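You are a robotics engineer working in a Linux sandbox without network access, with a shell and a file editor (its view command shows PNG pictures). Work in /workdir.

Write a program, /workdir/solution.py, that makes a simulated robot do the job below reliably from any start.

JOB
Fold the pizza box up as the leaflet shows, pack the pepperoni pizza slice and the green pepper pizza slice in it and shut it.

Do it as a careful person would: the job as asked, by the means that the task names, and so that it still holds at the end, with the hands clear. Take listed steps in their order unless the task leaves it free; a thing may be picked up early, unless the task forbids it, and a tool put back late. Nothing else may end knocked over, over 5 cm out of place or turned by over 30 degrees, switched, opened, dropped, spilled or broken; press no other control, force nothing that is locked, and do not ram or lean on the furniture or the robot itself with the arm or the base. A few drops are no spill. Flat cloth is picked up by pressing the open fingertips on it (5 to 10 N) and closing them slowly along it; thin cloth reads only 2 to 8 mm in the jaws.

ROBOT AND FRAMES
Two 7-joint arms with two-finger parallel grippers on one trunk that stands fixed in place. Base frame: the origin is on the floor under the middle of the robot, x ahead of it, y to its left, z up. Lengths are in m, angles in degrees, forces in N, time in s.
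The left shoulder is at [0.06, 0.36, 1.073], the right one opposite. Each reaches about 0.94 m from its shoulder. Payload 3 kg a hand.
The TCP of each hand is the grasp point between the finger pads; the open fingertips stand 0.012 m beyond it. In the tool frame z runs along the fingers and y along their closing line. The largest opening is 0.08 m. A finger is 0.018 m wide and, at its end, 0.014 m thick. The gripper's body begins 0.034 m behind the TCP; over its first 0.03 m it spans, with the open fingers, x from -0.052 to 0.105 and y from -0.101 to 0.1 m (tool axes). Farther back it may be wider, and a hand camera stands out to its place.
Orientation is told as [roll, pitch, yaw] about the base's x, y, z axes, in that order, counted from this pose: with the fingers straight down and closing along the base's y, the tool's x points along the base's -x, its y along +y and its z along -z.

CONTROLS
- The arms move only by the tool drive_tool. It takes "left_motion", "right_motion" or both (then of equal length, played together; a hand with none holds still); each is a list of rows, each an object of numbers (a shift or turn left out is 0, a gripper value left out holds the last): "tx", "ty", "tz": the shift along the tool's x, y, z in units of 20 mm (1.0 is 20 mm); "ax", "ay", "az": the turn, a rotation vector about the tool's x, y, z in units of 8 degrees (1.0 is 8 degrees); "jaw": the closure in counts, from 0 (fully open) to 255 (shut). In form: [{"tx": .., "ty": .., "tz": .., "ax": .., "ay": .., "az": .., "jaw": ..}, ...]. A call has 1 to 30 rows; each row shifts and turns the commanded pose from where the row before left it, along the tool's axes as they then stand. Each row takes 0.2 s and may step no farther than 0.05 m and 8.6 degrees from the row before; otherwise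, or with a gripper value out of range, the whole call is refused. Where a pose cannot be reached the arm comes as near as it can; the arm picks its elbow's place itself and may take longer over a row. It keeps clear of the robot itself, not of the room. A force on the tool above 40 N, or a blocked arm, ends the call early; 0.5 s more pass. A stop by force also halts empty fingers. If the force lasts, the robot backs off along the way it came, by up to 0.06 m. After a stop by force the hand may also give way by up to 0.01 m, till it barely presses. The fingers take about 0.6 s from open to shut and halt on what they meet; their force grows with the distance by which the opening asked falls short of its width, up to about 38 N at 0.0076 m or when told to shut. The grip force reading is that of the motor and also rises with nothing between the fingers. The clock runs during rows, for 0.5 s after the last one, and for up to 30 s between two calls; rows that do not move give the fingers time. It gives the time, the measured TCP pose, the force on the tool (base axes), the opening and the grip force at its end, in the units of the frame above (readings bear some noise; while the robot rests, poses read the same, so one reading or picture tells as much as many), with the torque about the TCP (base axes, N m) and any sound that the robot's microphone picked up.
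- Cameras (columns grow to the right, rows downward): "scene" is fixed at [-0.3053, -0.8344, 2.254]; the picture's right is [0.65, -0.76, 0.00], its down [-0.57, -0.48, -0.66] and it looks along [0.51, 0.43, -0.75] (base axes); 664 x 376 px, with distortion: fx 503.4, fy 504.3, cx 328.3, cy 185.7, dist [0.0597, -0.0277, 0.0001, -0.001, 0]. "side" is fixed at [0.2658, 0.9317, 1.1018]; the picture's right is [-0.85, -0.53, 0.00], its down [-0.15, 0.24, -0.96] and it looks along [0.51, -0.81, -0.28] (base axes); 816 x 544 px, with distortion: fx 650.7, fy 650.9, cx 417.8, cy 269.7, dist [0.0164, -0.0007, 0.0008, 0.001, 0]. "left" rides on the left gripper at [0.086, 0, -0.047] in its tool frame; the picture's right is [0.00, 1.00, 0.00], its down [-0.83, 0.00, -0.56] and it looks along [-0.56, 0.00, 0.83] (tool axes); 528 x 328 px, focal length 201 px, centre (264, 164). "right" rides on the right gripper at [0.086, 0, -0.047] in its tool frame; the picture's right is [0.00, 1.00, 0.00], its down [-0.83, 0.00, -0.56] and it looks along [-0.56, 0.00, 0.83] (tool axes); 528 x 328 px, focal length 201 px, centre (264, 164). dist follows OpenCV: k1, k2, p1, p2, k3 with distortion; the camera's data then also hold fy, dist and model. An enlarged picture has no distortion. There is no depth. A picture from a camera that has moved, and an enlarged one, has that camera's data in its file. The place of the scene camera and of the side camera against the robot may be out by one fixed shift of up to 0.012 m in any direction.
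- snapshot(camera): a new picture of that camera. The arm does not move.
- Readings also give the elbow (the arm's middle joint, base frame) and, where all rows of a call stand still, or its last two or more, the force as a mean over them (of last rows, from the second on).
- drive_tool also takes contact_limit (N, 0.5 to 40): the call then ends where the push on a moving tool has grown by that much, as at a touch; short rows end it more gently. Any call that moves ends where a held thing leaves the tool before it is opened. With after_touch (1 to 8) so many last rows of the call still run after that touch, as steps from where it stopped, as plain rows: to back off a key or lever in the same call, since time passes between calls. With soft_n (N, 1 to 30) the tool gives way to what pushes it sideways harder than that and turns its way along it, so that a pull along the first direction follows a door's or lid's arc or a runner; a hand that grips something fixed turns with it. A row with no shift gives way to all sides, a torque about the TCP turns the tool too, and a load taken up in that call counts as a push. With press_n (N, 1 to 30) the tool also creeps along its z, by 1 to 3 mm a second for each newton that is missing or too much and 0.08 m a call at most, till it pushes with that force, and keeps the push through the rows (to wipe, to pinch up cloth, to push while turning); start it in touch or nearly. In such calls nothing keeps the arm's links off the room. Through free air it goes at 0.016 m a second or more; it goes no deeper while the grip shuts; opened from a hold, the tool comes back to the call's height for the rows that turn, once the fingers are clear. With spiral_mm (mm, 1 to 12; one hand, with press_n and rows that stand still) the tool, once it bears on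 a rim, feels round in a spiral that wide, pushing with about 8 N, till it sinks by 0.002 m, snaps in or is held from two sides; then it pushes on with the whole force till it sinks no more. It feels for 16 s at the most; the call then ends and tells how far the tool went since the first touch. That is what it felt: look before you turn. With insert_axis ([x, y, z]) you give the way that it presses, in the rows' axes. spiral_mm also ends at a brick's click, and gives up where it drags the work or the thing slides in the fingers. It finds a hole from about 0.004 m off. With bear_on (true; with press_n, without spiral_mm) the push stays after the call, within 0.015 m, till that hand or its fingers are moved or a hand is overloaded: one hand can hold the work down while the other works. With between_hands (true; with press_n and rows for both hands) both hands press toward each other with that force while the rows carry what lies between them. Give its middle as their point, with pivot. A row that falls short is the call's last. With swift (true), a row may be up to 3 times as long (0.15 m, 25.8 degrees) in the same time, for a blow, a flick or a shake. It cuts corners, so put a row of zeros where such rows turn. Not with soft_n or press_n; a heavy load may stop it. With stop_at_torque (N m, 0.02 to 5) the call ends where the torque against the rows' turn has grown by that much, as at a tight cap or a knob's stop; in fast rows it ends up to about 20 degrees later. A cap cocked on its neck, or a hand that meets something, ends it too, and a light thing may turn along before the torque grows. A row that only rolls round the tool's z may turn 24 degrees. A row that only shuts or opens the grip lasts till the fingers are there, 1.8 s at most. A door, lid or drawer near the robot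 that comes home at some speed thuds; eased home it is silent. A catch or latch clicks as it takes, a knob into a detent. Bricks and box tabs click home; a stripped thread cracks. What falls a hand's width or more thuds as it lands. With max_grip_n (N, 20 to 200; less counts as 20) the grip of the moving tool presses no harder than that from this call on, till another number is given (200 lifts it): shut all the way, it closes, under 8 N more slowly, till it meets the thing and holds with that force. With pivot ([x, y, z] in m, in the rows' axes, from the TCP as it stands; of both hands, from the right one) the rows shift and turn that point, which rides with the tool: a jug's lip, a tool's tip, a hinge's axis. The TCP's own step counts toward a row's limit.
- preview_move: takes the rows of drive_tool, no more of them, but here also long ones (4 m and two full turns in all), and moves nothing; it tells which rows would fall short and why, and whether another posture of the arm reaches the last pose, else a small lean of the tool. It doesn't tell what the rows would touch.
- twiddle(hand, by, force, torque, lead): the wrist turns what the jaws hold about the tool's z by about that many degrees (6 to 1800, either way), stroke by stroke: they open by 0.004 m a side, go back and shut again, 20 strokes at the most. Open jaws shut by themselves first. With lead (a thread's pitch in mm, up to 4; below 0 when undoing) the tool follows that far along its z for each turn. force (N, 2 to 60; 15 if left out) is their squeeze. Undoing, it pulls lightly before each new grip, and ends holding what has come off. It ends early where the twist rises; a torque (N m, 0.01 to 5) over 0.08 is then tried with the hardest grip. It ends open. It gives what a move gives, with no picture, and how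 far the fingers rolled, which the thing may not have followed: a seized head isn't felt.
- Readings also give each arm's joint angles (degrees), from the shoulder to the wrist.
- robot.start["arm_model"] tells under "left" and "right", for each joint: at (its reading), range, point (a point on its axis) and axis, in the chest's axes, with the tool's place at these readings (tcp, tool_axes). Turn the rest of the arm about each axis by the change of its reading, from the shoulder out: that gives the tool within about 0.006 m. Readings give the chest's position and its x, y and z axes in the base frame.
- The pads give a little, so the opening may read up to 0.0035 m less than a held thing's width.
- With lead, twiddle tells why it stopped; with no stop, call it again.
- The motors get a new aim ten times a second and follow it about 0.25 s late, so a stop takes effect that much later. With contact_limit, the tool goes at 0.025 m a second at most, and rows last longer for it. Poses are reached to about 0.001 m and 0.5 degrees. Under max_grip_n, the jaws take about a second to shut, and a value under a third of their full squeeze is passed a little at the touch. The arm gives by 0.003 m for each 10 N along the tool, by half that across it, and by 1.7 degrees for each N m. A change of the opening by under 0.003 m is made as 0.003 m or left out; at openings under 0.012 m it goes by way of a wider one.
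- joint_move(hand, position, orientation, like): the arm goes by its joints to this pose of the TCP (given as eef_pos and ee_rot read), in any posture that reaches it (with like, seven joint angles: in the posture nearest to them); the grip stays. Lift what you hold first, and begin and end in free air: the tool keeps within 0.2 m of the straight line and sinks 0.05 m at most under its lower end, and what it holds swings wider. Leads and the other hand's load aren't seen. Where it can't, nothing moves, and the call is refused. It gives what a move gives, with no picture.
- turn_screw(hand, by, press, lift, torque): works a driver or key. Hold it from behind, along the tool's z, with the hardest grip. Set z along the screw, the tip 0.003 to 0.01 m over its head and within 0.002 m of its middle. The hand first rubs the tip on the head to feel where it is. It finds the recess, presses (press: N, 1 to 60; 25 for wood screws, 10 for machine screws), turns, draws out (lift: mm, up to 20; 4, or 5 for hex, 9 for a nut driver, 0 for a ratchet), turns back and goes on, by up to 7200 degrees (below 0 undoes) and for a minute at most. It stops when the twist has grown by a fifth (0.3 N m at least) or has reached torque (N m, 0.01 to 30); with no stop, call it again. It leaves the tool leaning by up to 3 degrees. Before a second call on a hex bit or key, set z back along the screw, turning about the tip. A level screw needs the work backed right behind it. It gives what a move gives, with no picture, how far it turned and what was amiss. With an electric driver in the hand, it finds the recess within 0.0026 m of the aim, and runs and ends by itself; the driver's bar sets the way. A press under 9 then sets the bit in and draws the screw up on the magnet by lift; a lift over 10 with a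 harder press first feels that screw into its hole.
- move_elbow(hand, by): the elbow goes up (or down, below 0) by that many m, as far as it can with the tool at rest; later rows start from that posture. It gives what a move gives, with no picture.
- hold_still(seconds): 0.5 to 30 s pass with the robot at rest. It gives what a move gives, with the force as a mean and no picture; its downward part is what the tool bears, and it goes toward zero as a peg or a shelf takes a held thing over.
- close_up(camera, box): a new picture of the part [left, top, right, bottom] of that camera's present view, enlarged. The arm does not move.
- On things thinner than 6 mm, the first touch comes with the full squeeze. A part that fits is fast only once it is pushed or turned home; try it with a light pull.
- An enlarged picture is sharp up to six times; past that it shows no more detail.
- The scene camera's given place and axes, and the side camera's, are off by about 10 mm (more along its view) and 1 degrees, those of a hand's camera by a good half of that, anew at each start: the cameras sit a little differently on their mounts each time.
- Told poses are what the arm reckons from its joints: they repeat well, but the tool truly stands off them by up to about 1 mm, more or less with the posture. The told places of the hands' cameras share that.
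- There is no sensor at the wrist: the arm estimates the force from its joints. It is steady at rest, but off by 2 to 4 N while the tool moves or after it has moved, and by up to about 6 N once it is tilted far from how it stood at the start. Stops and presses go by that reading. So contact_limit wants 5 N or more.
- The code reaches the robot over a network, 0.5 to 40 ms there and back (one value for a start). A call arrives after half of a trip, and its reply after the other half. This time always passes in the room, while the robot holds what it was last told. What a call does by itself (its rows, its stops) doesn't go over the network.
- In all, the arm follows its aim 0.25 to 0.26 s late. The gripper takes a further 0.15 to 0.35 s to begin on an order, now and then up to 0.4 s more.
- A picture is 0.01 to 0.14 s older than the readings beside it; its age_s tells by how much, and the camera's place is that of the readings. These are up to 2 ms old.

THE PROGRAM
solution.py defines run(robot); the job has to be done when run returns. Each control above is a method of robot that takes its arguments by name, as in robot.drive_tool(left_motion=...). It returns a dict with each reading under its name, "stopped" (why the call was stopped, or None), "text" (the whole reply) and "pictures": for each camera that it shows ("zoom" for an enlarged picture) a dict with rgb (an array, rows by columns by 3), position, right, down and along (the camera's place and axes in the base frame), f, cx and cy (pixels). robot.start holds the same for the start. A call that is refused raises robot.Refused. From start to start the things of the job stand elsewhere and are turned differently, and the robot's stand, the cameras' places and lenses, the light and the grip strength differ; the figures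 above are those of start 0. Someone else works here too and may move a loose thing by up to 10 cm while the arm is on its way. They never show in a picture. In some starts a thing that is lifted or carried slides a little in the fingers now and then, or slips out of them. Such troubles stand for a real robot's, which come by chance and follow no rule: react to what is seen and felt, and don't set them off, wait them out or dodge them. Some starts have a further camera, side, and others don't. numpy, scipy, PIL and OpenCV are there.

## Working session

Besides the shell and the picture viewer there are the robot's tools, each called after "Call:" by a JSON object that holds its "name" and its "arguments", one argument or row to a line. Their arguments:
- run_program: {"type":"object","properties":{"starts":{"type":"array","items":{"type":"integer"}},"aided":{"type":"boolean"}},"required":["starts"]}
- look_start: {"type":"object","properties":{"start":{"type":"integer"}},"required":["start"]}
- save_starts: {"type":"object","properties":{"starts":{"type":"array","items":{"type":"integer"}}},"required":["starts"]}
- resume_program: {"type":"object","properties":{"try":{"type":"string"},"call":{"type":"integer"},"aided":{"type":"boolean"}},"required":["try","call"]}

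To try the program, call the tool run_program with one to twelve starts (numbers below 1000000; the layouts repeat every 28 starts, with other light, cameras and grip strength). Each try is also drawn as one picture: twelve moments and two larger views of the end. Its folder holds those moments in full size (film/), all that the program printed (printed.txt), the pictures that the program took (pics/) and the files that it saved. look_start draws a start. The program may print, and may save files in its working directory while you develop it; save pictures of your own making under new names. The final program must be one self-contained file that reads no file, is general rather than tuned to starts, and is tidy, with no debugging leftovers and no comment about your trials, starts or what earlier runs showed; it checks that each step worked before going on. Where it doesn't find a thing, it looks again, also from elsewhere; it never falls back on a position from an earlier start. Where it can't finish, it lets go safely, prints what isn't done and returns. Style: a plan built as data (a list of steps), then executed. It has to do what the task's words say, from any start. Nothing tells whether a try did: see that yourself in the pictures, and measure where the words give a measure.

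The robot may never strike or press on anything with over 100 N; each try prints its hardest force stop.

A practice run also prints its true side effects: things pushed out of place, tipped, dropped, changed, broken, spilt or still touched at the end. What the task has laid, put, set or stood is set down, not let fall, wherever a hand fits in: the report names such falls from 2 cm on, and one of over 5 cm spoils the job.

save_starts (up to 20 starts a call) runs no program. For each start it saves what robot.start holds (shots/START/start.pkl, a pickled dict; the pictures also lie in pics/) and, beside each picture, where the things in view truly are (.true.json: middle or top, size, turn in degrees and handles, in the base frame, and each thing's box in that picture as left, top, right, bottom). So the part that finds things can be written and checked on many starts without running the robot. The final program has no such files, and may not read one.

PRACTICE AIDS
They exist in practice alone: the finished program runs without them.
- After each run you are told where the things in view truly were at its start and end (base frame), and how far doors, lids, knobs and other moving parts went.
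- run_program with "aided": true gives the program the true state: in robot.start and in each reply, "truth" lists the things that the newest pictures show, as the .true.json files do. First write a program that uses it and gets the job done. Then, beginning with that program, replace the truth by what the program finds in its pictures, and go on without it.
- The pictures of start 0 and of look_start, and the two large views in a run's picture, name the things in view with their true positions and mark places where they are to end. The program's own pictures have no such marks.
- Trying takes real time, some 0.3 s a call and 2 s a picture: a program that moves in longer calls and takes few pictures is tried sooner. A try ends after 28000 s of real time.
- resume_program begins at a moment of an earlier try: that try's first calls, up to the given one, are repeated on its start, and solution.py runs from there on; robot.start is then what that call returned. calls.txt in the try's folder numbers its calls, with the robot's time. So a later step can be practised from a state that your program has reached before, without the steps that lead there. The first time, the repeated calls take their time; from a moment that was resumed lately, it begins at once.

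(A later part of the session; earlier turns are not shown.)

```bash
cd /workdir; cat src/c_see.py src/d_cell.py
```

```text
class Shot:
    """A picture of a hand's camera. Its tone is 0 on the blue table, about 0.5 on grey things and 1 on the card."""

    def __init__(self, hand, picture, tcp):
        self.hand, self.tcp, self.f = hand, tcp, picture["f"]
        self.origin = 1000 * np.array(picture["position"], float)
        self.axes = Rotation.from_matrix(np.c_[picture["right"], picture["down"], picture["along"]]).as_matrix()
        self.centre = vec(picture["cx"], picture["cy"]) - 0.5
        self.rgb = np.asarray(picture["rgb"], np.float32)
        soft = cv2.GaussianBlur(self.rgb, (0, 0), 0.8) + 6
        warmth = np.log(soft[..., 0] / soft[..., 2])
        blue = (warmth < -0.15) & (soft[..., 2] > 60)
        self.tone = (warmth - (np.median(warmth[blue]) if blue.sum() > 500 else -0.38)) / 0.76
        self.step = self.rgb[..., 0] - self.rgb[..., 2]
        self.bare = np.ones(self.tone.shape, np.uint8)

    def corrected(self, mount, sag=np.zeros(6)):
        """This picture, with the camera shifted and turned on its mount, and the hand off its told pose by a sag."""
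        shot, lean = copy.copy(self), turn(sag[3:], 1.0)
        shot.origin = self.tcp + sag[:3] + lean @ (self.origin + self.axes @ mount[:3] - self.tcp)
        shot.axes = lean @ self.axes @ turn(mount[3:], 1.0)
        return shot

    def project(self, points):
        seen = (points - self.origin) @ self.axes
        return self.centre + self.f * seen[..., :2] / np.maximum(seen[..., 2:], 1e-3)

    @staticmethod
    def sample(image, pixels, outside=0.5):
        flat = np.clip(pixels, -9, 9999).reshape(-1, 2).astype(np.float32)
        flat = np.pad(flat, ((0, -len(flat) % 1024), (0, 0))).reshape(-1, 1024, 2)
        values = cv2.remap(image, flat, None, cv2.INTER_LINEAR, borderValue=(outside,) * 3)
        return values.reshape(-1, *image.shape[2:])[:pixels.size // 2].reshape(*pixels.shape[:-1], *image.shape[2:])


def rim(outline, spacing):
    """Points along an outline, each with the direction of its edge."""
    points, ways = [], []
    for a, b in zip(outline, outline[1:] + outline[:1]):
        a, b = vec(*a, 0), vec(*b, 0)
        length = np.linalg.norm(b - a)
        n = int(length / spacing + 0.4)
        points += [a + (b - a) * (k + 0.5) / n for k in range(n)]
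        ways += [(b - a) / length] * n
    return np.array(points), np.array(ways)


RIMS = {name: rim(outline, 7.0) for name, (_, _, _, outline) in PANELS.items()}


def place(frame, points):
    return frame.origin + points @ frame.axes.T


def match_outline(shot, box, folds, reach):
    """Pairs points on the outline of the box as it should look with the card-to-table edges within some pixels of them."""
    frames = panels(box, folds)
    cover = np.zeros(shot.tone.shape, np.uint8)
    corners = {}
    for name, frame in frames.items():
        solid = np.array([(u, v, z) for z in (0, CARD) for u, v in PANELS[name][3]], float)
        corners[name] = np.clip(shot.project(place(frame, solid)), -3000, 3000)
        for face in np.split(corners[name], 2):
            cv2.fillPoly(cover, [np.int32(face * 16)], 1, shift=4)
    steps = np.arange(-reach - 4, reach + 4.1, 0.5)
    matches = []
    for name, frame in frames.items():
        points, ways = RIMS[name]
        low, high = (shot.project(place(frame, points + Z * z)) for z in (0, CARD))
        along = shot.project(place(frame, points + ways)) - low
        normal = along[:, ::-1] * (1, -1) / (np.linalg.norm(along, axis=1)[:, None] + 1e-9)
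        normal *= np.sign(((low - corners[name].mean(axis=0)) * normal).sum(axis=1))[:, None]
        top = ((high - low) * normal).sum(axis=1) > 0
        pixel = np.where(top[:, None], high, low)
        free = sum(shot.sample(cover, pixel + k * normal, 1) for k in (2.5, 5)) == 0
        lines = pixel[:, None] + steps[:, None] * normal[:, None]
        tone, step = shot.sample(shot.tone, lines), shot.sample(shot.step, lines, 0)
        edge = (np.minimum(tone[:, :-16], tone[:, 2:-14]) > 0.72) & (np.maximum(tone[:, 14:-2], tone[:, 16:]) < 0.3)
        drop = (step[:, 7:-9] - step[:, 9:-7]) * edge / (1 + (steps[8:-8] / reach) ** 2)
        inside, outside = pixel - 2.5 * normal, pixel + 3 * normal
        surplus = (shot.sample(shot.tone, outside) > 0.85) & (shot.sample(shot.bare, outside, 0) > 0)
        wrong = free & (shot.sample(cover, inside, 0) > 0) & ((shot.sample(shot.tone, inside) < 0.3) | surplus)
        found, offsets = free & (drop.max(axis=1) > 5), []
        for profile, k in zip(step[found], drop[found].argmax(axis=1) + 8):
            fall = np.maximum(profile[k - 4:k + 4] - profile[k - 3:k + 5], 0) ** 2
            offsets.append(fall @ (steps[k - 4:k + 4] + 0.25) / fall.sum())
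        matches.append((name, (points + np.outer(top, Z * CARD))[found], pixel[found] + normal[found] * np.array(offsets)[:, None],
                        normal[found], wrong.sum()))
    return matches


def fit_box(shots, mount, box, folds, loose=None, calibrate=False, reaches=(12, 6, 3, 2), unsure=(60, 20)):
    """Fits the box's place to one camera's pictures; with it the loose folds (name: how unsure) and, if asked, the mount.

    Gives the box, its folds, the mount, and for each panel how many outline points fit and how many are plainly wrong.
    """
    loose = loose or {}
    stands = [next(k for k, other in enumerate(shots) if np.linalg.norm(other.tcp - shot.tcp) < 3) for shot in shots]
    stands = np.unique(stands, return_inverse=True)[1]
    start = np.r_[box.origin[:2], box.yaw, [folds.get(name, 0.0) for name in loose], mount, np.zeros(6 * stands.max() + 6)]
    spread = np.r_[unsure[0], unsure, list(loose.values()), vec(6, 6, 6, 0.6, 0.6, 0.6) * (1 if calibrate else 1e-3),
                   [0.4, 0.4, 0.6, 0.2, 0.2, 0.1] * (stands.max() + 1)]

    def unpack(x):
        x = start + x * spread
        sixes = x[3 + len(loose):].reshape(-1, 6)
        views = [shot.corrected(sixes[0], sixes[1 + k]) for shot, k in zip(shots, stands)]
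        return Frame((*x[:2], box.origin[2]), x[2]), {**folds, **dict(zip(loose, x[3:]))}, sixes[0], views

    def misses(x, matches):
        at, bent, _, views = unpack(x)
        frames = panels(at, bent)
        return [(name, ((view.project(place(frames[name], points)) - pixels) * normals).sum(axis=1), wrong)
                for view, found in zip(views, matches) for name, points, pixels, normals, wrong in found]

    def cost(x, matches, scale):
        miss = np.concatenate([each for _, each, _ in misses(x, matches)])
        return np.r_[np.sign(miss) * np.sqrt(np.log1p((miss / scale) ** 2)), x]

    x = np.zeros(len(start))
    for reach in reaches:
        at, bent, _, views = unpack(x)
        matches = [match_outline(view, at, bent, reach) for view in views]
        x = least_squares(cost, x, args=(matches, reach / 4), method="lm", max_nfev=8 * len(x)).x
    fits = {name: np.zeros(2, int) for name in PANELS}
    for name, miss, wrong in misses(x, matches):
        fits[name] += (np.abs(miss) < 1.2).sum(), wrong
    return (*unpack(x)[:3], fits)


def search_box(shots, folds, xs, ys, yaws):
    """The place on a grid at which the box covers the most card and the least table, with table all round it."""
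    flat = Frame((0, 0, 0), 0)
    inner, plan = [], np.zeros((800, 800), np.uint8)
    for name, (_, _, _, outline) in PANELS.items():
        frame, points = panel(flat, name, folds), rim(outline, 45.0 if name != "wall top" else 999.0)[0].reshape(-1, 3)
        middle = vec(*np.mean(outline, axis=0), 0)
        inner += list(place(frame, points + 10 * (middle - points) / np.linalg.norm(middle - points, axis=1)[:, None]))
        cv2.fillPoly(plan, [np.int32(place(frame, np.array([(*p, 0) for p in outline]))[:, :2] + 400)], 1)
    ring = max(cv2.findContours(cv2.dilate(plan, np.ones((25, 25))), cv2.RETR_EXTERNAL, cv2.CHAIN_APPROX_NONE)[0], key=len)[::30, 0] - 400.0
    points = np.vstack([inner, np.c_[ring, np.zeros(len(ring))]])
    weights = np.r_[np.ones(len(inner)), -0.5 * np.ones(len(ring))] / len(inner)
    maps = [cv2.GaussianBlur(np.float32(shot.tone > 0.75) - np.float32(shot.tone < 0.25), (0, 0), 2) for shot in shots]
    grid = np.array([(x, y, TABLE) for x in xs for y in ys])
    best = []
    for yaw in yaws:
        placed = grid[:, None] + points @ turn(Z, yaw).T
        score = sum(shot.sample(image, shot.project(placed), 0) for shot, image in zip(shots, maps)) @ weights
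        best.append((score.max(), Frame(grid[score.argmax()], yaw)))
    return max(best, key=lambda each: each[0])[1]


def top_view(shot, image, frame, us, vs, outside):
    """A picture as it lies on a level plane: rows along the frame's u, columns along its v."""
    u, v = np.meshgrid(us, vs, indexing="ij")
    return shot.sample(image, shot.project(place(frame, np.dstack([u, v, 0 * u]))), outside)


def slice_pattern(name, step):
    """The top of a slice in a dark margin: cheese, four toppings in a zigzag, sauce and crust."""
    image = np.full((121, 273, 3), (140, 105, 65), np.float32)
    image[7:114, 7:266] = 190, 80, 55
    image[7:114, 7:222] = 245, 235, 165
    image[14:107, 234:258] = 228, 172, 95
    for k in range(4):
        if name == "pepperoni":
            cv2.circle(image, (42 + 50 * k, 60 + 17 * (-1) ** k), 25, (185, 80, 78), -1)
        else:
            cv2.circle(image, (42 + 50 * k, 60 - 17 * (-1) ** k), 23, (95, 110, 55), 6)
    frame = (np.arange(-(half // step), half // step + 1) * step * 2 + 2 * half for half in (30, 68))
    rows, columns = (np.int32(each) for each in frame)
    return np.ascontiguousarray(cv2.GaussianBlur(image, (0, 0), 1.5 * step)[rows][:, columns])


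def find_slice(shot, name, around, radius):
    """The axes of a slice whose top is level with a point and within a distance of it, and how well it matches (0 to 1)."""
    best = (-1.0, Frame(around, 0.0))
    for step, turns in ((2.5, np.arange(0, 360, 6)), (1.0, np.arange(-4.5, 5, 1.5))):
        pattern, guess = slice_pattern(name, step), best[1]
        us, vs = (np.arange(-(radius // step) - n // 2, radius // step + n // 2 + 1) * step for n in pattern.shape[:2])
        best = (-1.0, guess)
        for angle in turns:
            frame = Frame(guess.origin, guess.yaw + angle)
            scores = cv2.matchTemplate(top_view(shot, shot.rgb, frame, us, vs, 0), pattern, cv2.TM_CCOEFF_NORMED)
            spot = np.unravel_index(scores.argmax(), scores.shape)
            if scores[spot] > best[0]:
                best = (scores[spot], Frame(frame.point(*(vec(*spot) - radius // step) * step, 0), frame.yaw))
        radius = 8
    return best[1], float(best[0])


class Room:
    """Where the table is free, seen from above. Low things are the board and the slices; all else counts as tall."""

    STEP, XS, YS = 5.0, np.arange(100, 1300, 5.0), np.arange(-800, 1100, 5.0)
    low = BOARD + SLICE + 4

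    def __init__(self, shots, box, slices):
        level = Frame((0, 0, TABLE), 0.0)
        free = np.zeros((len(self.XS), len(self.YS)), np.uint8)
        for shot in shots:
            blue = np.float32((shot.tone < 0.25) & (shot.rgb[..., 2] > 70))
            free |= top_view(shot, blue, level, self.XS, self.YS, 0) > 0.5
        _, labels, sizes, _ = cv2.connectedComponentsWithStats(cv2.morphologyEx(free, cv2.MORPH_OPEN, np.ones((3, 3))))
        free = np.uint8((labels > 0) & (sizes[labels, cv2.CC_STAT_AREA] > 0.15 * sizes[1:, cv2.CC_STAT_AREA].max()))
        fronts = self.XS[free.argmax(axis=0)][free.sum(axis=0) > 40]
        self.edge = float(np.percentile(fronts, 30))
        for _, _, _, outline in PANELS.values():
            corners = self.cells(place(box, np.array([(*p, 0) for p in outline], float)))
            cv2.fillPoly(free, [corners[:, ::-1].copy()], 1)
            cv2.polylines(free, [corners[:, ::-1].copy()], True, 1, 4)
        free[self.XS < self.edge + 20] = 1
        free = cv2.morphologyEx(free, cv2.MORPH_CLOSE, np.ones((4, 4)))
        low = np.zeros_like(free)
        for each in slices:
            cv2.line(low, *(tuple(map(int, self.cells(each.point(0, v, 0))[::-1])) for v in (-50, 50)), 1, 38)
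        self.maps = [self.STEP * (cv2.distanceTransform(mask, cv2.DIST_L2, 5) - cv2.distanceTransform(1 - mask, cv2.DIST_L2, 5))
                     for mask in (free, free | low)]

    def cells(self, points):
        return np.int32(np.round((points[..., :2] - (self.XS[0], self.YS[0])) / self.STEP))

    def clearance(self, points):
        """How far each point is from the things on the table."""
        cells = np.clip(self.cells(points), 0, (len(self.XS) - 1, len(self.YS) - 1))
        anything, tall = (each[cells[..., 0], cells[..., 1]] for each in self.maps)
        height = points[..., 2] - TABLE
        return np.minimum(np.maximum(anything, 3 * (height - self.low)), tall + 0.2 * height)

    def bare(self, shot):
        """The pixels of a picture whose rays end on free table."""
        rows, columns = np.indices(shot.tone.shape)
        rays = np.dstack([columns - shot.centre[0], rows - shot.centre[1], np.full(rows.shape, shot.f)]) @ shot.axes.T
        points = shot.origin + rays * (TABLE - shot.origin[2]) / np.minimum(rays[..., 2:], -1)
        return (self.clearance(points) > 8) & (points[..., 0] > self.edge + 8)


LOCAL = Frame((0, 0, 0), 0.0)
SLICES = ("green pepper", "pepperoni")
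MATCH = 0.58
PARK = {"left": Pose((400, 500, 1100), DOWN, 80), "right": Pose((400, -500, 1100), DOWN, 80)}
SURVEY = {"left": Pose((520, 280, 1130), grip(0, (V, 18)), 80), "right": Pose((520, -220, 1130), grip(0, (V, 18)), 80)}

# Corners of the gripper's body, its camera and the wrist, in tool axes.
HULL = np.array([(x, y, z) for xs, ys, zs in (((-31, 31), (-103, 0, 103), (-34, -108)), ((108,), (-17, 17), (-48, -81)), ((-53,), (0,), (-43,)),
                                              ((-55, 55), (0,), (-200, -270)), ((0,), (-55, 55), (-200, -270)))
                 for x in xs for y in ys for z in zs], float)


def hull(pose):
    half = (80 if pose.gap is None else pose.gap) / 2 + 14
    return pose.p + np.vstack([(0, -half, 12), (0, half, 12), HULL]) @ pose.R.T


def outline(box, folds, spacing=40.0):
    """Points along the edges of all panels."""
    return np.vstack([place(frame, np.vstack([[(*p, 0) for p in PANELS[name][3]], *rim(PANELS[name][3], spacing)[0]]))
                      for name, frame in panels(box, folds).items()])


class Cell:
    """The robot with what it knows of the table: where the box lies, how far it is folded, and where there is room."""

    def __init__(self, robot):
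        self.rig = Rig(robot)
        self.mounts = {hand: np.zeros(6) for hand in HANDS}
        self.calibrated = set()
        self.box, self.folds, self.room, self.slices, self.packed = None, {}, None, {}, {}
        self.hold = None

    def shoot(self, hand):
        picture = self.rig.call("snapshot", camera=hand)["pictures"][hand]
        shot = Shot(hand, picture, self.rig.pose(hand).p)
        if self.room:
            shot.bare = np.uint8(self.room.bare(self.view(shot)) & (self.hold is None or self.hold.hand != hand))
        return shot

    def view(self, shot):
        return shot.corrected(self.mounts[shot.hand])

    def top(self, shape={}):
        """The height of the box's highest edge."""
        return TABLE + 30 if self.box is None else max(outline(self.box, {**self.folds, **shape})[:, 2].max(), TABLE + 30)

    def aloft(self, pose, level):
        """A pose above a given one, over a level and far enough from tall things for the hand to turn."""
        pose = pose.shifted(Z * max(0, level - hull(pose)[:, 2].min()))
        return pose.shifted(-U * np.clip(125 - self.room.clearance(pose.p), 0, 90)) if self.room else pose

    def travel(self, hand, pose, then=(), swivel=15.0):
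        """Goes over everything on the table to a pose, in a posture that can go on to further poses."""
        rig, level = self.rig, self.top() + 25
        for extra in (0, 40, 90, 150):
            start, end = (self.aloft(each, level + extra) for each in (rig.aim[hand], pose))
            first = rig.arms[hand].posture(start, near=np.array(rig.read[hand + "_joint angles"], float))[0]
            angles, miss = rig.postures(hand, [end, pose, *then], swivel)
            way = [hull(Pose(*rig.arms[hand].forward(first + (angles[0] - first) * k)[2:])) for k in np.linspace(0, 1, 12)]
            if np.min(way, axis=(0, 1))[2] > level - 12:
                break
        if miss > 3:
            raise Trouble("a pose was out of reach")
        if np.linalg.norm(start.p - rig.aim[hand].p) > 1:
            rig.move(hand, rig.aim[hand].shifted(Z * (start.p - rig.aim[hand].p)), start)
        rig.swing(hand, end, angles[0])
        if np.linalg.norm(end.p - pose.p) > 1 or pose.gap is not None and abs(pose.gap - rig.gap(hand)) > 3:
            rig.move(hand, pose.shifted(Z * (end.p - pose.p)), pose, step=25)

    def park(self, hand):
        if np.linalg.norm(self.rig.pose(hand).p - PARK[hand].p) > 30:
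            self.travel(hand, PARK[hand])

    def aside(self, hand):
        """Makes sure that a hand is out of the other's way."""
        if np.linalg.norm((self.rig.pose(hand).p - self.box.origin)[:2]) < 330:
            self.park(hand)

    def overviews(self):
        """Pictures of the whole table by both hands, from one pair of places after another."""
        for shift in ((0, 0, 0), (60, -110, 0), (-40, 130, 30)):
            for hand in HANDS[::1 if shift[1] > 0 else -1]:
                self.travel(hand, SURVEY[hand].shifted(vec(*shift)))
            yield [self.view(self.shoot(hand)) for hand in HANDS]

    def survey(self):
        """Finds the box, the slices and the free room, from as many places as it takes."""
        shots = []
        for pair in self.overviews():
            shots += pair
            self.box = self.find_box(pair)
            for name in SLICES:
                found, score = max((find_slice(shot, name, vec(720, -100, TABLE + BOARD + SLICE), 420) for shot in pair), key=lambda each: each[1])
                if score > MATCH:
                    self.slices[name] = found
            if len(shots) > 2 and self.box is not None and len(self.slices) == len(SLICES):
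                self.room = Room(shots, self.box, self.slices.values())
                return
        raise Trouble("the box or a slice is not to be seen")

    def relocate(self, loose, shapes):
        """Measures the box anew, and searches the table for it if it is not where it was."""
        overviews = self.overviews()
        while True:
            try:
                return self.inspect("left", loose, shapes)
            except Trouble:
                pair = next(overviews, None)
                if pair is None:
                    raise
                self.box = self.find_box(pair) or self.box

    def find_box(self, shots):
        """The box wherever it lies, or None."""
        best = (40, None)
        for half in (0, 180):
            guess = search_box(shots, self.folds, np.arange(450, 950, 16), np.arange(-400, 650, 16), half + np.arange(-90, 90, 6))
            for shot in shots:
                box, _, _, fits = fit_box([shot], np.zeros(6), guess, self.folds, calibrate=True, reaches=(14, 6, 3))
                good, wrong = sum(fits.values())
                best = max(best, (good - 5 * wrong, box), key=lambda each: each[0])
        return best[1]

    def calibrate(self, hand):
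        """Finds how a hand's camera sits on its mount, from pictures of the box taken while the hand turns on the spot."""
        if self.calibrated:
            self.overlook(other(hand), 1)
        self.park(other(hand))
        spot = vec(*self.box.point(0, 30, 0)[:2], self.top() + 170)
        shoulder = self.rig.arms[hand].points[1] * (1, 1, 0) + spot * Z
        while self.rig.arms[hand].spare(spot, -Z) < 40 or self.room.clearance(spot) < 125:
            spot += 0.02 * (shoulder - spot)
        yaws = (-190, -80, 30) if hand == "left" else (170, 60, -50)
        poses = [Pose(spot, grip(yaw), 80) for yaw in yaws]
        self.travel(hand, poses[0], poses[1:])
        shots = [self.shoot(hand)]
        for pose in poses[1:]:
            self.rig.move(hand, pose, angle=20)
            shots.append(self.shoot(hand))
        for y in (-170, 170):
            pose = Pose(vec(min(spot[0], 540), spot[1] + y, spot[2] + 30), grip(0), 80)
            if self.rig.arms[hand].spare(pose.p, -Z) > 20:
                self.rig.move(hand, pose)
                shots.append(self.shoot(hand))
        loose = {name: 5.0 for name, angle in self.folds.items() if angle}
        for guess, unsure in ((lambda: self.box, (2, 0.2) if self.calibrated else (60, 20)), (lambda: self.find_box(shots) or self.box, (60, 20))):
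            box, folds, mount, fits = fit_box(shots, np.zeros(6), guess(), self.folds, loose, True, (16, 8, 4, 2), unsure)
            if trusty(fits, 200):
                self.box, self.folds, self.mounts[hand] = box, folds, mount
                self.calibrated.add(hand)
                return
        raise Trouble("the %s camera does not make out the box" % hand)

    def look(self, hand, loose=None, shapes=()):
        """Measures the box and its loose folds with a hand's camera. Of other shapes that it may have, one is taken if it fits clearly better."""
        loose = {**{name: 2.0 for name, angle in self.folds.items() if angle}, **{name: 12.0 for shape in shapes for name in shape}, **(loose or {})}
        shot, guess, near = self.shoot(hand), self.box, np.arange(-120, 121, 8.0)
        for unsure in ((4, 1.5), (60, 20)):
            if unsure[0] > 10:
                guess = search_box([self.view(shot)], self.folds, guess.origin[0] + near, guess.origin[1] + near, guess.yaw + np.arange(-40, 41, 4))
            tries = [fit_box([shot], self.mounts[hand], guess, {**self.folds, **shape}, loose, unsure=unsure) for shape in ({}, *shapes)]
            merits = [sum(each[3].values()) @ (1, -2) for each in tries]
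            box, folds, _, self.fits = tries[np.argmax(merits + 8 * np.eye(len(tries))[0])]
            if len(tries) > 1: print("MERIT", np.array(merits))
            if trusty(self.fits, 30):
                self.box, self.folds = box, folds
                return
        raise Trouble("the box is not where it was")

    def overlook(self, hand, e, loose=None, shapes=()):
        """Looks down on the box from over its front (e = -1) or back (e = 1) end, where its place shows best."""
        self.travel(hand, self.box.pose((0, 60 * e, 150), grip(-90 * e), gap=80))
        self.look(hand, loose, shapes)

    def inspect(self, hand, loose=None, shapes=()):
        """Looks at the box from above its side, where the lid's angle shows best."""
        s = 1 if hand == "left" else -1
        self.aside(other(hand))
        eye = self.box.pose((s * 110, 40, max(240, *(self.top(shape) - TABLE + 30 for shape in ({}, *shapes)))), grip(90 + 90 * s), gap=80)
        self.travel(hand, self.within(hand, eye))
        self.look(hand, loose, shapes)

    def within(self, hand, pose):
        """A pose as near to a given one as the hand's reach and the tall things let it be."""
        arm = self.rig.arms[hand]
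        for _ in range(40):
            if arm.spare(pose.p, pose.R[:, 2]) > 30 and self.room.clearance(hull(pose)).min() > 15:
                break
            pose = pose.shifted(0.012 * (arm.points[1] - pose.p) * (1, 1, 0))
        return pose

    def angle(self, *names):
        return sum(self.folds.get(name, 0.0) for name in names)


def other(hand):
    return HANDS[1 - HANDS.index(hand)]


def trusty(fits, least):
    good, wrong = sum(fits.values())
    return good >= least and wrong <= 0.15 * good
```

```bash
cd /workdir; cat src/e_place.py src/e_side.py src/f_tray.py
```

```text
SIDES = {-1: "left", 1: "right"}
UPRIGHT = 74.0


class Pinch:
    """A hold on a standing side by its faces."""

    def __init__(self, hand, s, v, yaw, lean):
        self.hand, self.s, self.v, self.yaw, self.lean, self.angle = hand, s, v, yaw, lean, 90.0

    def pose(self, box, gap=None):
        at = (self.s * (91.5 + 26 * cos(self.angle)), self.v, 1.5 + 26 * sin(self.angle))
        return box.pose(at, grip(self.yaw, (U, self.lean), (V, self.s * (90 - self.angle))), gap=gap)

    def take(self, cell, then=()):
        rig, name = cell.rig, SIDES[self.s] + " side"
        self.angle = min(cell.angle(name), 90)
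        cell.travel(self.hand, self.pose(cell.box, 40).shifted(90 * Z), [self.pose(box) for box in (cell.box, *then)])
        cell.look(self.hand)
        rig.move(self.hand, self.pose(cell.box).shifted(35 * Z), self.pose(cell.box), step=15)
        rig.jaws(self.hand, 0, 6)
        cell.hold = self
        self.check(cell)

    def check(self, cell):
        if not 0.8 < cell.rig.gap(self.hand) < 6:
            raise Trouble("the jaws do not hold the %s side" % SIDES[self.s])

    def press(self, cell, force):
        cell.rig.move(self.hand, self.pose(cell.box).shifted(cell.rig.give(self.hand, -force * Z)), step=2)

    def carry(self, cell, boxes):
        for k in range(0, len(boxes), 8):
            cell.rig.move(self.hand, *(self.pose(box).shifted(0.5 * Z) for box in boxes[k:k + 8]), step=12, angle=4)
            cell.box = boxes[k:k + 8][-1]
            self.check(cell)

    def release(self, cell):
        rig, cell.hold = cell.rig, None
        aim, low = rig.aim[self.hand], self.pose(cell.box)
        if np.linalg.norm((aim.p - low.p)[:2]) > 25:
            low = aim.shifted(Z * (low.p - aim.p))
        if rig.gap(self.hand) > 0.8:
            rig.move(self.hand, low, step=3, angle=3)
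        rig.jaws(self.hand, 30, 4)
        rig.shift(self.hand, 90 * Z, step=20)


def lie(box):
    return vec(*box.origin[:2], box.yaw)


def laid(points, places):
    """Points given in the box's axes, for each of the places (x, y, yaw) where the box may lie."""
    (x, y, yaw), (u, v, z) = places.T[..., None], np.transpose(points)
    return np.dstack([x + cos(yaw) * u - sin(yaw) * v, y + sin(yaw) * u + cos(yaw) * v, TABLE + z + 0 * x])


def lack(margin, wanted, scale):
    return (np.maximum(wanted - margin, 0) / scale) ** 2


def box_strain(cell, places):
    """How badly each place suits the box: it should be clear of other things and lie on the table."""
    shape = outline(LOCAL, cell.folds)
    points = laid(shape, places)
    borne = (shape[:, 2] < 10) & (np.abs(shape[:, 1]) < 150)
    return lack(cell.room.clearance(points).min(axis=1), 25, 7) + lack(points[:, borne, 0].min(axis=1) - cell.room.edge, 20, 10)


def hand_strain(cell, places, poses):
    """How badly each place suits the hands' poses on the box: they should be within reach and clear of other things."""
    spare = []
    for hand, pose in poses:
        ends = laid([pose.p, pose.p + pose.R[:, 2]], places)
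        spare.append(cell.rig.arms[hand].spare(ends[:, 0], ends[:, 1] - ends[:, 0]))
    room = cell.room.clearance(laid(np.vstack([hull(pose) for _, pose in poses]), places)).min(axis=1)
    return lack(np.min(spare, axis=0), 35, 8) + lack(room, 25, 7)


def best_place(cell, poses, later, handy):
    """The place near a handy one that best suits the box, the poses and also later ones; None if the box lies about as well."""
    def cost(places):
        off = (places - handy) / (100, 100, 12)
        return box_strain(cell, places) + hand_strain(cell, places, poses) + (off ** 2).sum(axis=1)

    here = lie(cell.box)
    here[2] = handy[2] + wrap(here[2] - handy[2])
    best = vec(*handy)
    for step in (vec(30, 30, 7), vec(10, 10, 2.5)):
        places = best + step * (np.indices((13, 13, 9)).reshape(3, -1).T - (6, 6, 4))
        best = places[np.argmin(cost(places) + sum(np.minimum(hand_strain(cell, places, each), 4) for each in later))]
    return best if np.diff(cost(np.array([best, here])))[0] > 3.5 else None


def best_slide(cell, goal):
    """A pinch and the places along a way to a goal: straight, or turning at a spot that has room for it."""
    here, routes = lie(cell.box), []
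    turns = wrap(goal[2] - here[2]) + vec(-360, 0, 360)
    for yaw in here[2] + turns[np.abs(turns) < 230]:
        end = vec(*goal[:2], yaw)
        routes.append([here, (2 * here + end) / 3, (here + 2 * end) / 3, end])
        routes += [[here, (x, y, here[2]), (x, y, yaw), end] for x in range(480, 700, 30) for y in range(40, 400, 40)]
    routes = np.array(routes)
    shares = np.linspace(0, 3, 37)
    ways = np.einsum("rkc,ks->rsc", routes, [np.interp(shares, range(4), unit) for unit in np.eye(4)])
    lengths = np.linalg.norm(np.diff(routes * (1, 1, 3), axis=1), axis=2).sum(axis=1)
    costs = box_strain(cell, ways.reshape(-1, 3)).reshape(len(ways), -1).mean(axis=1) + lengths / 400
    v = 50 if cell.angle("back wall") < 15 else -20
    choices = []
    for pinch in [Pinch(hand, s, v, yaw, 0) for hand in cell.calibrated for s in SIDES for yaw in (-90, 90) if cell.angle(SIDES[s] + " side") > 60]:
        strain = hand_strain(cell, ways.reshape(-1, 3), [(pinch.hand, pinch.pose(LOCAL))]).reshape(len(ways), -1)
        total = costs + strain.mean(axis=1) + 0.2 * strain.max(axis=1) + 0.1 * pinch.s
        choices += [(total[k], pinch, ways[k]) for k in np.argsort(total)[:3]]
    for _, pinch, way in sorted(choices, key=lambda each: each[0]):
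        boxes = [Frame((x, y, TABLE), yaw) for x, y, yaw in way]
        if cell.rig.postures(pinch.hand, [pinch.pose(box) for box in boxes[::3]])[1] < 1:
            return pinch, boxes
    raise Trouble("no hand can slide the box to where it is needed")


def arrange(cell, poses, later, handy):
    """Slides the box by a standing side to where the hands can work on it, if it does not lie there."""
    goal = best_place(cell, poses, later, handy)
    if goal is None:
        return
    pinch, boxes = best_slide(cell, goal)
    print("SLIDE", lie(cell.box), "->", lie(boxes[12]), lie(boxes[24]), goal, pinch.hand, pinch.s, pinch.yaw)
    cell.park(other(pinch.hand))
    pinch.take(cell, boxes[3::3])
    if np.linalg.norm(cell.box.origin - boxes[0].origin) > 10:
        pinch.release(cell)
        raise Trouble("the box has been moved")
    pinch.carry(cell, boxes[1:])
    pinch.release(cell)
    cell.look(pinch.hand)


HEEL = vec(-45.5, 1.8)


class Straddle:
    """The jaws across a side's crease: the inner finger, the heel, holds the base down while the outer one, the toe, folds."""

    def __init__(self, cell, hand, s, v, yaw):
        self.cell, self.rig, self.hand, self.s, self.v, self.yaw = cell, cell.rig, hand, s, v, yaw
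        self.true, self.offset, self.last = None, 0 * Z, vec(-1.7, 80)

    def pose(self, tilt, gap=80.0, box=None):
        box = box or self.cell.box
        crease = Frame(box.point(self.s * 91.5, self.v, 0), box.yaw + 90 * (1 - self.s))
        lift = np.interp(tilt, (0, 5), (CARD - HEEL[1] - 14 * sin(min(tilt, 0)), 0))
        return crease.pose((HEEL[0], 0, HEEL[1] + lift), grip(self.yaw, (V, -tilt)), (0, np.sign(self.yaw) * (gap / 2 + 14), 12))

    def poses(self):
        return [(self.hand, self.pose(tilt, gap, LOCAL)) for tilt, gap in ((0, 80), (26, 17))]

    def tips(self):
        """Where the toe's pad and the heel's outer corner are, outward from the crease and up."""
        pose, gap = self.rig.pose(self.hand), self.rig.gap(self.hand)
        tips = [self.cell.box.local(pose.p + pose.R @ vec(0, -np.sign(self.yaw) * y, 12)) for y in (gap / 2, -gap / 2 - 14)]
        return [vec(self.s * tip[0] - 91.5, tip[2]) for tip in tips]

    def seat(self, nudge, press):
        """Comes down on the base; with a nudge, the toe first pushes the blank along so that it is sure to touch the edge."""
        cell, rig, hand = self.cell, self.rig, self.hand
        out = cell.box.way(self.s, 0, 0)
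        rise = rig.touch(hand, self.pose(-1.1).shifted(5 * nudge * out))
        rig.shift(hand, rig.give(hand, 6 * Z) + 2 * Z, step=2)
        true = rig.settle(hand, self.pose(-2.7).shifted(5 * nudge * out + (rise + 1.5) * Z))
        if nudge:
            rig.shift(hand, -8.5 * out, step=2)
            cell.box = Frame(cell.box.origin + out * (self.tips()[0][0] - 48), cell.box.yaw)
        rig.move(hand, *(true(self.pose(-1.7)).shifted(rise * Z + rig.give(hand, -each * Z)) for each in (4, press)), step=1.5)
        self.true = rig.settle(hand, Pose(rig.pose(hand).p, self.pose(-1.7).R))
        self.offset, self.last = rig.pose(hand).p - self.pose(-1.7).p, vec(-1.7, 80)
        note(cell, hand, "pressed", self.tips())

    def go(self, steps, press):
        """Rolls over the heel through steps of tilt, expected opening and asked opening."""
        rig, hand, path = self.rig, self.hand, []
        self.offset = self.offset + rig.give(hand, Z * np.clip(rig.force(hand)[2] - press, -8, 8) * 0.7)
        for tilt, gap, ask in steps:
            path += [self.true(self.pose(*(self.last + (vec(tilt, gap) - self.last) * k))).shifted(self.offset, ask) for k in (0.2, 0.8, 1)]
            self.last = vec(tilt, gap)
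        rig.play({hand: path})
        note(self.cell, hand, "%.0f %.0f %.0f" % tuple(steps[-1]), self.tips())

    def leave(self, gap):
        rig, hand = self.rig, self.hand
        rig.move(hand, rig.pose(hand).shifted(4 * Z), step=3)
        rig.move(hand, self.pose(15, gap).shifted(12 * Z, gap), self.pose(0).shifted(110 * Z, 80), step=20)


def by_edge(angle, start, short):
    """Tilt, opening and asked opening with which the toe carries the side's edge along from the angle at which it met it."""
    edge, up = vec(48 * cos(angle), 0.8 + 48 * sin(angle)) - HEEL, np.clip(48 * sin(start) - 1, 0, 16)
    tilt = np.degrees(np.arctan2(edge[1], edge[0]) - np.arcsin(up / np.linalg.norm(edge))) - np.interp(angle - start, (0, 10), (1.1, 0))
    gap = min(np.sqrt(edge @ edge - up * up) - 14, 80)
    return tilt, gap, gap - short


def by_face(angle, short, heel=HEEL):
    """Tilt, opening and asked opening with which the toe bears on the side's outer face."""
    tilt = np.interp(angle, (30, 40, 50, 60, 75, 90, 143), (-1, 3, 7, 11, 16, 20, 26))
    face = np.outer(np.arange(0, 48.1, 0.25), (cos(angle), sin(angle))) + (1.5 * sin(angle), 1.5 - 1.5 * cos(angle)) - heel
    across, up = face @ (cos(tilt), sin(tilt)), face @ (-sin(tilt), cos(tilt))
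    gap = (across - 0.4 * np.maximum(up - 17, 0))[up > -1].max() - 14
    return tilt, gap, gap - short


def lift_side(cell, jaws, name):
    """Carries a flat or low side up by its edge, so that the toe can get under it afterwards."""
    rig, start = cell.rig, cell.angle(name)
    top, short = (38 if start < 6 else min(start + 52, 70)), 4.0
    jaws.seat(start < 6, 24)
    for angle in [start, start + 3, *np.linspace(start + 8, top, int(top - start) // 5)]:
        jaws.go([by_edge(angle, start, short)], 24)
        firm = 11 - 0.25 * angle if start >= 6 else 11 - 0.1 * angle
        short = np.clip(short + np.clip((firm - rig.read[jaws.hand + "_grip_force"]) / 4.5, -1.5, 1.8), 2, 8)
    rig.wait(7)
    jaws.go([by_edge(top - 8, start, 0), by_edge(top - 16, start, -4)], 12)
    jaws.leave(80)
    return 0.5 * top


def close_side(cell, jaws, name, over=143.0):
    """Closes the jaws on a raised side till it is well past upright, and holds it there so that it springs back to upright."""
    rig = cell.rig
    jaws.seat(False, 22)
    angles = np.arange(min(cell.folds[name], 70), over + 0.1, 0.5)
    gaps = np.array([by_face(angle, 0)[1] for angle in angles])
    steps = [by_face(np.interp(-gap, -gaps, angles), 1.5) for gap in np.linspace(76, gaps[-1], 17)]
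    for k in range(0, len(steps), 2):
        jaws.go(steps[k:k + 2], 22)
    jaws.go([(*steps[-1][:2], steps[-1][1] - 5.5)], 22)
    rig.wait(8)
    note(cell, jaws.hand, "held", jaws.tips())
    jaws.go([(tilt, gap, gap) for tilt, gap, _ in steps[-2:-9:-1]], 14)
    jaws.leave(66)
    return 0.59 * over


def straddles(cell, yaws):
    """The ways to take a side that is not folded yet, the one that has been begun first."""
    todo = [s for s in SIDES if cell.angle(SIDES[s] + " side") < UPRIGHT]
    begun = [s for s in todo if cell.angle(SIDES[s] + " side") > 6]
    return [Straddle(cell, "left", s, -50 * np.sign(yaw), yaw) for s in begun or todo for yaw in yaws]


def side_poses(cell):
    return [pose for jaws in straddles(cell, (-90,)) for pose in jaws.poses()]


def fold_side(cell):
    """Folds up the side that is easiest to get at, in as many goes as it takes."""
    yaw = min((-90, 90), key=lambda each: abs(wrap(cell.box.yaw + each + 70)))
    jaws = min(straddles(cell, (yaw,)), key=lambda each: hand_strain(cell, lie(cell.box)[None], each.poses()) + each.pose(0).p[0] / 100)
    name = SIDES[jaws.s] + " side"
    cell.aside(other(jaws.hand))
    cell.travel(jaws.hand, jaws.pose(0).shifted(110 * Z, 80), [jaws.pose(26, 17)])
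    cell.look(jaws.hand)
    for _ in range(4):
        before = cell.angle(name)
        cell.folds[name] = (lift_side if before < 24 else close_side)(cell, jaws, name)
        cell.look(jaws.hand, {name: 15.0}, [{name: before}])
        if cell.angle(name) >= UPRIGHT:
            return


def hold_pose(box, e):
    """A fingertip on the flat wall at the front (e = -1) or back (e = 1) end."""
    R = grip(90 - 90 * e, (U, -20 * e))
    return box.pose((0, 5 + 130 * e, CARD), R, lowest(R, 20), 20)


def ear_pose(box, s, e, angle, side=84.0):
    """The shut fingers against the outer face of an ear, and the way they push."""
    R = grip(90 + 90 * s, (U, -17 * e), (V, 7 * s))
    up, inward = vec(s * cos(side), 0, sin(side)), vec(-s * sin(side), 0, cos(side))
    along, normal = e * V * cos(angle) + inward * sin(angle), inward * cos(angle) - e * V * sin(angle)
    thickness = max(R @ vec(x, y, 0) @ normal for x in (-9, 9) for y in (-14, 14))
    at = vec(s * 91.5, e * 93.2, 1.5) + 11.5 * up + 36 * along - (1.5 + thickness) * normal
    return box.pose((*at[:2], 13 + 36 * along[2]), R, gap=0), box.way(*normal)


def ears(e):
    return [SIDES[s] + (" front ear" if e < 0 else " back ear") for s in SIDES]


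def ear_shapes(e):
    return [dict(zip(ears(e), angles)) for angles in ((0, 0), (0, 85), (85, 0), (85, 85))]


def ear_poses(cell, e):
    hand = HANDS[e < 0]
    return [(other(hand), hold_pose(LOCAL, -e))] + [(hand, ear_pose(LOCAL, s, e, angle)[0]) for s in SIDES for angle in (-20, 140)]


def fold_ears(cell, e, over=145.0):
    """One hand holds the blank down while the other pushes the two ears at one end round past square."""
    rig, hand = cell.rig, HANDS[e < 0]
    holder = other(hand)
    cell.aside(hand)
    cell.travel(holder, hold_pose(cell.box, -e).shifted(100 * Z))
    cell.look(holder)
    rig.move(holder, hold_pose(cell.box, -e).shifted(70 * Z))
    rise = rig.touch(holder, hold_pose(cell.box, -e))
    rig.move(holder, hold_pose(cell.box, -e).shifted(rise * Z + rig.give(holder, -20 * Z)), step=2)
    for s, name in zip(SIDES, ears(e)):
        if cell.angle(name) > 60:
            continue

        def at(angle, push=0.0):
            pose, way = ear_pose(cell.box, s, e, angle, cell.angle(SIDES[s] + " side"))
            return pose.shifted(rig.give(hand, push * way))

        start = min(cell.angle(name), 20) - 20
        cell.travel(hand, at(start).shifted(70 * Z), [at(over)])
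        cell.look(hand)
        rig.move(hand, at(start).shifted(45 * Z), at(start), step=15)
        rig.move(hand, *(at(angle, 1.2) for angle in np.linspace(start + 8, over, 18)), step=10)
        rig.wait(8)
        note(cell, hand, name)
        rig.move(hand, *(at(angle) for angle in np.linspace(over - 8, 66, 7)), at(66).shifted(80 * Z), step=12)
        cell.folds[name] = 0.59 * over
    rig.shift(holder, rig.give(holder, 20 * Z) + 2 * Z, step=4)
    rig.shift(holder, 100 * Z)
    cell.park(holder)
    cell.overlook(hand, e, dict.fromkeys(ears(e), 2.0), ear_shapes(e)[:3])


LANE, LIFT = -50.0, 50.0
FRONT_PINCH = Pinch("left", -1, 62, -90, -25)


def front_toe(box, v, z, gap, lean):
    """The pose with the back of the finger that is nearer to the lid at a point."""
    return box.pose((LANE, v, z), grip(180, (U, lean)), (0, -gap / 2 - 14, 12), gap)


def front_pad(box, v, z, gap, lean):
    """The pose with the tip of the other finger's pad at a point."""
    return box.pose((LANE, v, z), grip(180, (U, lean)), (0, gap / 2, 12), gap)


def front_edge(box, angle, overlap, raised=0.0):
    """The back of the leaning finger against the front end's edge, when that has been swung up by an angle."""
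    length = 104.3 - min(0.12 * angle, 1.5) - np.clip(0.4 * (angle - 45), 0, 12) - overlap
    under = np.interp(angle, (45, 70), (10, 0))
    return front_toe(box, -96.5 - length * cos(angle) - 1.5 * sin(angle) + under * sin(22),
                     raised + length * sin(angle) - under * cos(22), 20, 22)


def front_poses(cell):
    poses = front_edge(LOCAL, 0, -25, LIFT), front_edge(LOCAL, 30, 5), front_pad(LOCAL, -118, 32, 58, 38), front_pad(LOCAL, -99, 13, 22, 0)
    return [(FRONT_PINCH.hand, FRONT_PINCH.pose(LOCAL))] + [("right", pose) for pose in poses]


def roll_front(cell):
    """Swings the front wall up, rolls its inner half over the ears and rocks it till its tabs click into the base."""
    rig, pinch, hand = cell.rig, FRONT_PINCH, "right"
    cell.aside(hand)
    pinch.take(cell)
    box, raised = cell.box, LIFT - 5
    cell.travel(hand, front_edge(box, 0, -25, raised).shifted(50 * Z), [front_pad(box, -99, 13, 22, 0)])
    pinch.angle = 90.0
    rig.move(pinch.hand, pinch.pose(box), pinch.pose(box).shifted(LIFT * Z), step=8, angle=3)
    rig.move(hand, front_edge(box, 0, -25, raised), front_edge(box, 0, -5, raised), step=15)
    note(cell, hand, "near")
    rig.move(hand, front_edge(box, 0, 2.5, raised), step=2)
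    note(cell, hand, "edge")
    drops = np.linspace(2.5, LIFT, 20)
    angles = np.degrees(np.arcsin(drops * raised / LIFT / 100))
    rig.play({pinch.hand: [pinch.pose(box).shifted((LIFT - drop) * Z) for drop in drops],
              hand: [front_edge(box, angle, min(2.5 + angle / 4, 5), raised * (1 - drop / LIFT)) for drop, angle in zip(drops, angles)]})
    pinch.press(cell, 12)
    note(cell, hand, "down")
    rig.move(hand, *(front_edge(box, angle, np.interp(angle, (26, 70), (5, 0))) for angle in range(30, 91, 4)))
    note(cell, hand, "up")
    cell.folds["front wall"] = 60.0
    rig.play({hand: stepped(lambda *key: front_toe(box, *key), [(-97, 93, 20, 22), (-78, 88, 40, 30), (-61, 76, 58, 38)])})
    note(cell, hand, "over")
    keys = [(-118, 32, 58, 38), (-98, 38, 42, 38), (-98, 38, 42, 18), (-98, 37, 42, 0), (-98.5, 28, 38, 0), (-99, 20, 30, 0), (-99, 13, 22, 0)]
    rig.move(hand, *stepped(lambda *key: front_pad(box, *key), keys), step=10, angle=4)
    note(cell, hand, "rolled")
    rig.jaws(hand, 0, 6)
    before = rig.clicks
    for _ in range(4):
        middle = -98 + rig.gap(hand) / 2
        for keys in ([(middle, 22, 0), (-91, 23, 12), (-93, 24, 24)], [(-93, 24, 24), (-93, 22, 10), (-93, 21, 0)], [(-93, 21, 0), (-93, 17, -4)]):
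            rig.move(hand, *(box.pose((LANE, v, z), grip(180, (U, lean)), (0, 0, 3.5)) for v, z, lean in between(keys, (1, 0.7, 2))))
            if rig.clicks - before >= 2:
                break
        if rig.clicks - before >= 2:
            break
    rig.jaws(hand, 40, 4)
    rig.move(hand, front_pad(box, -125, 120, 40, 10), step=20)
    pinch.release(cell)
    if rig.clicks - before < 2:
        raise Trouble("the tabs did not click home")
    cell.folds.update({"front wall": 90.0, "wall top": 80.0, "inner wall": 100.0, "left front ear": 90.0, "right front ear": 90.0,
                       "left side": 90.0, "right side": 90.0})
    cell.look(hand, {"front wall": 15.0})
```

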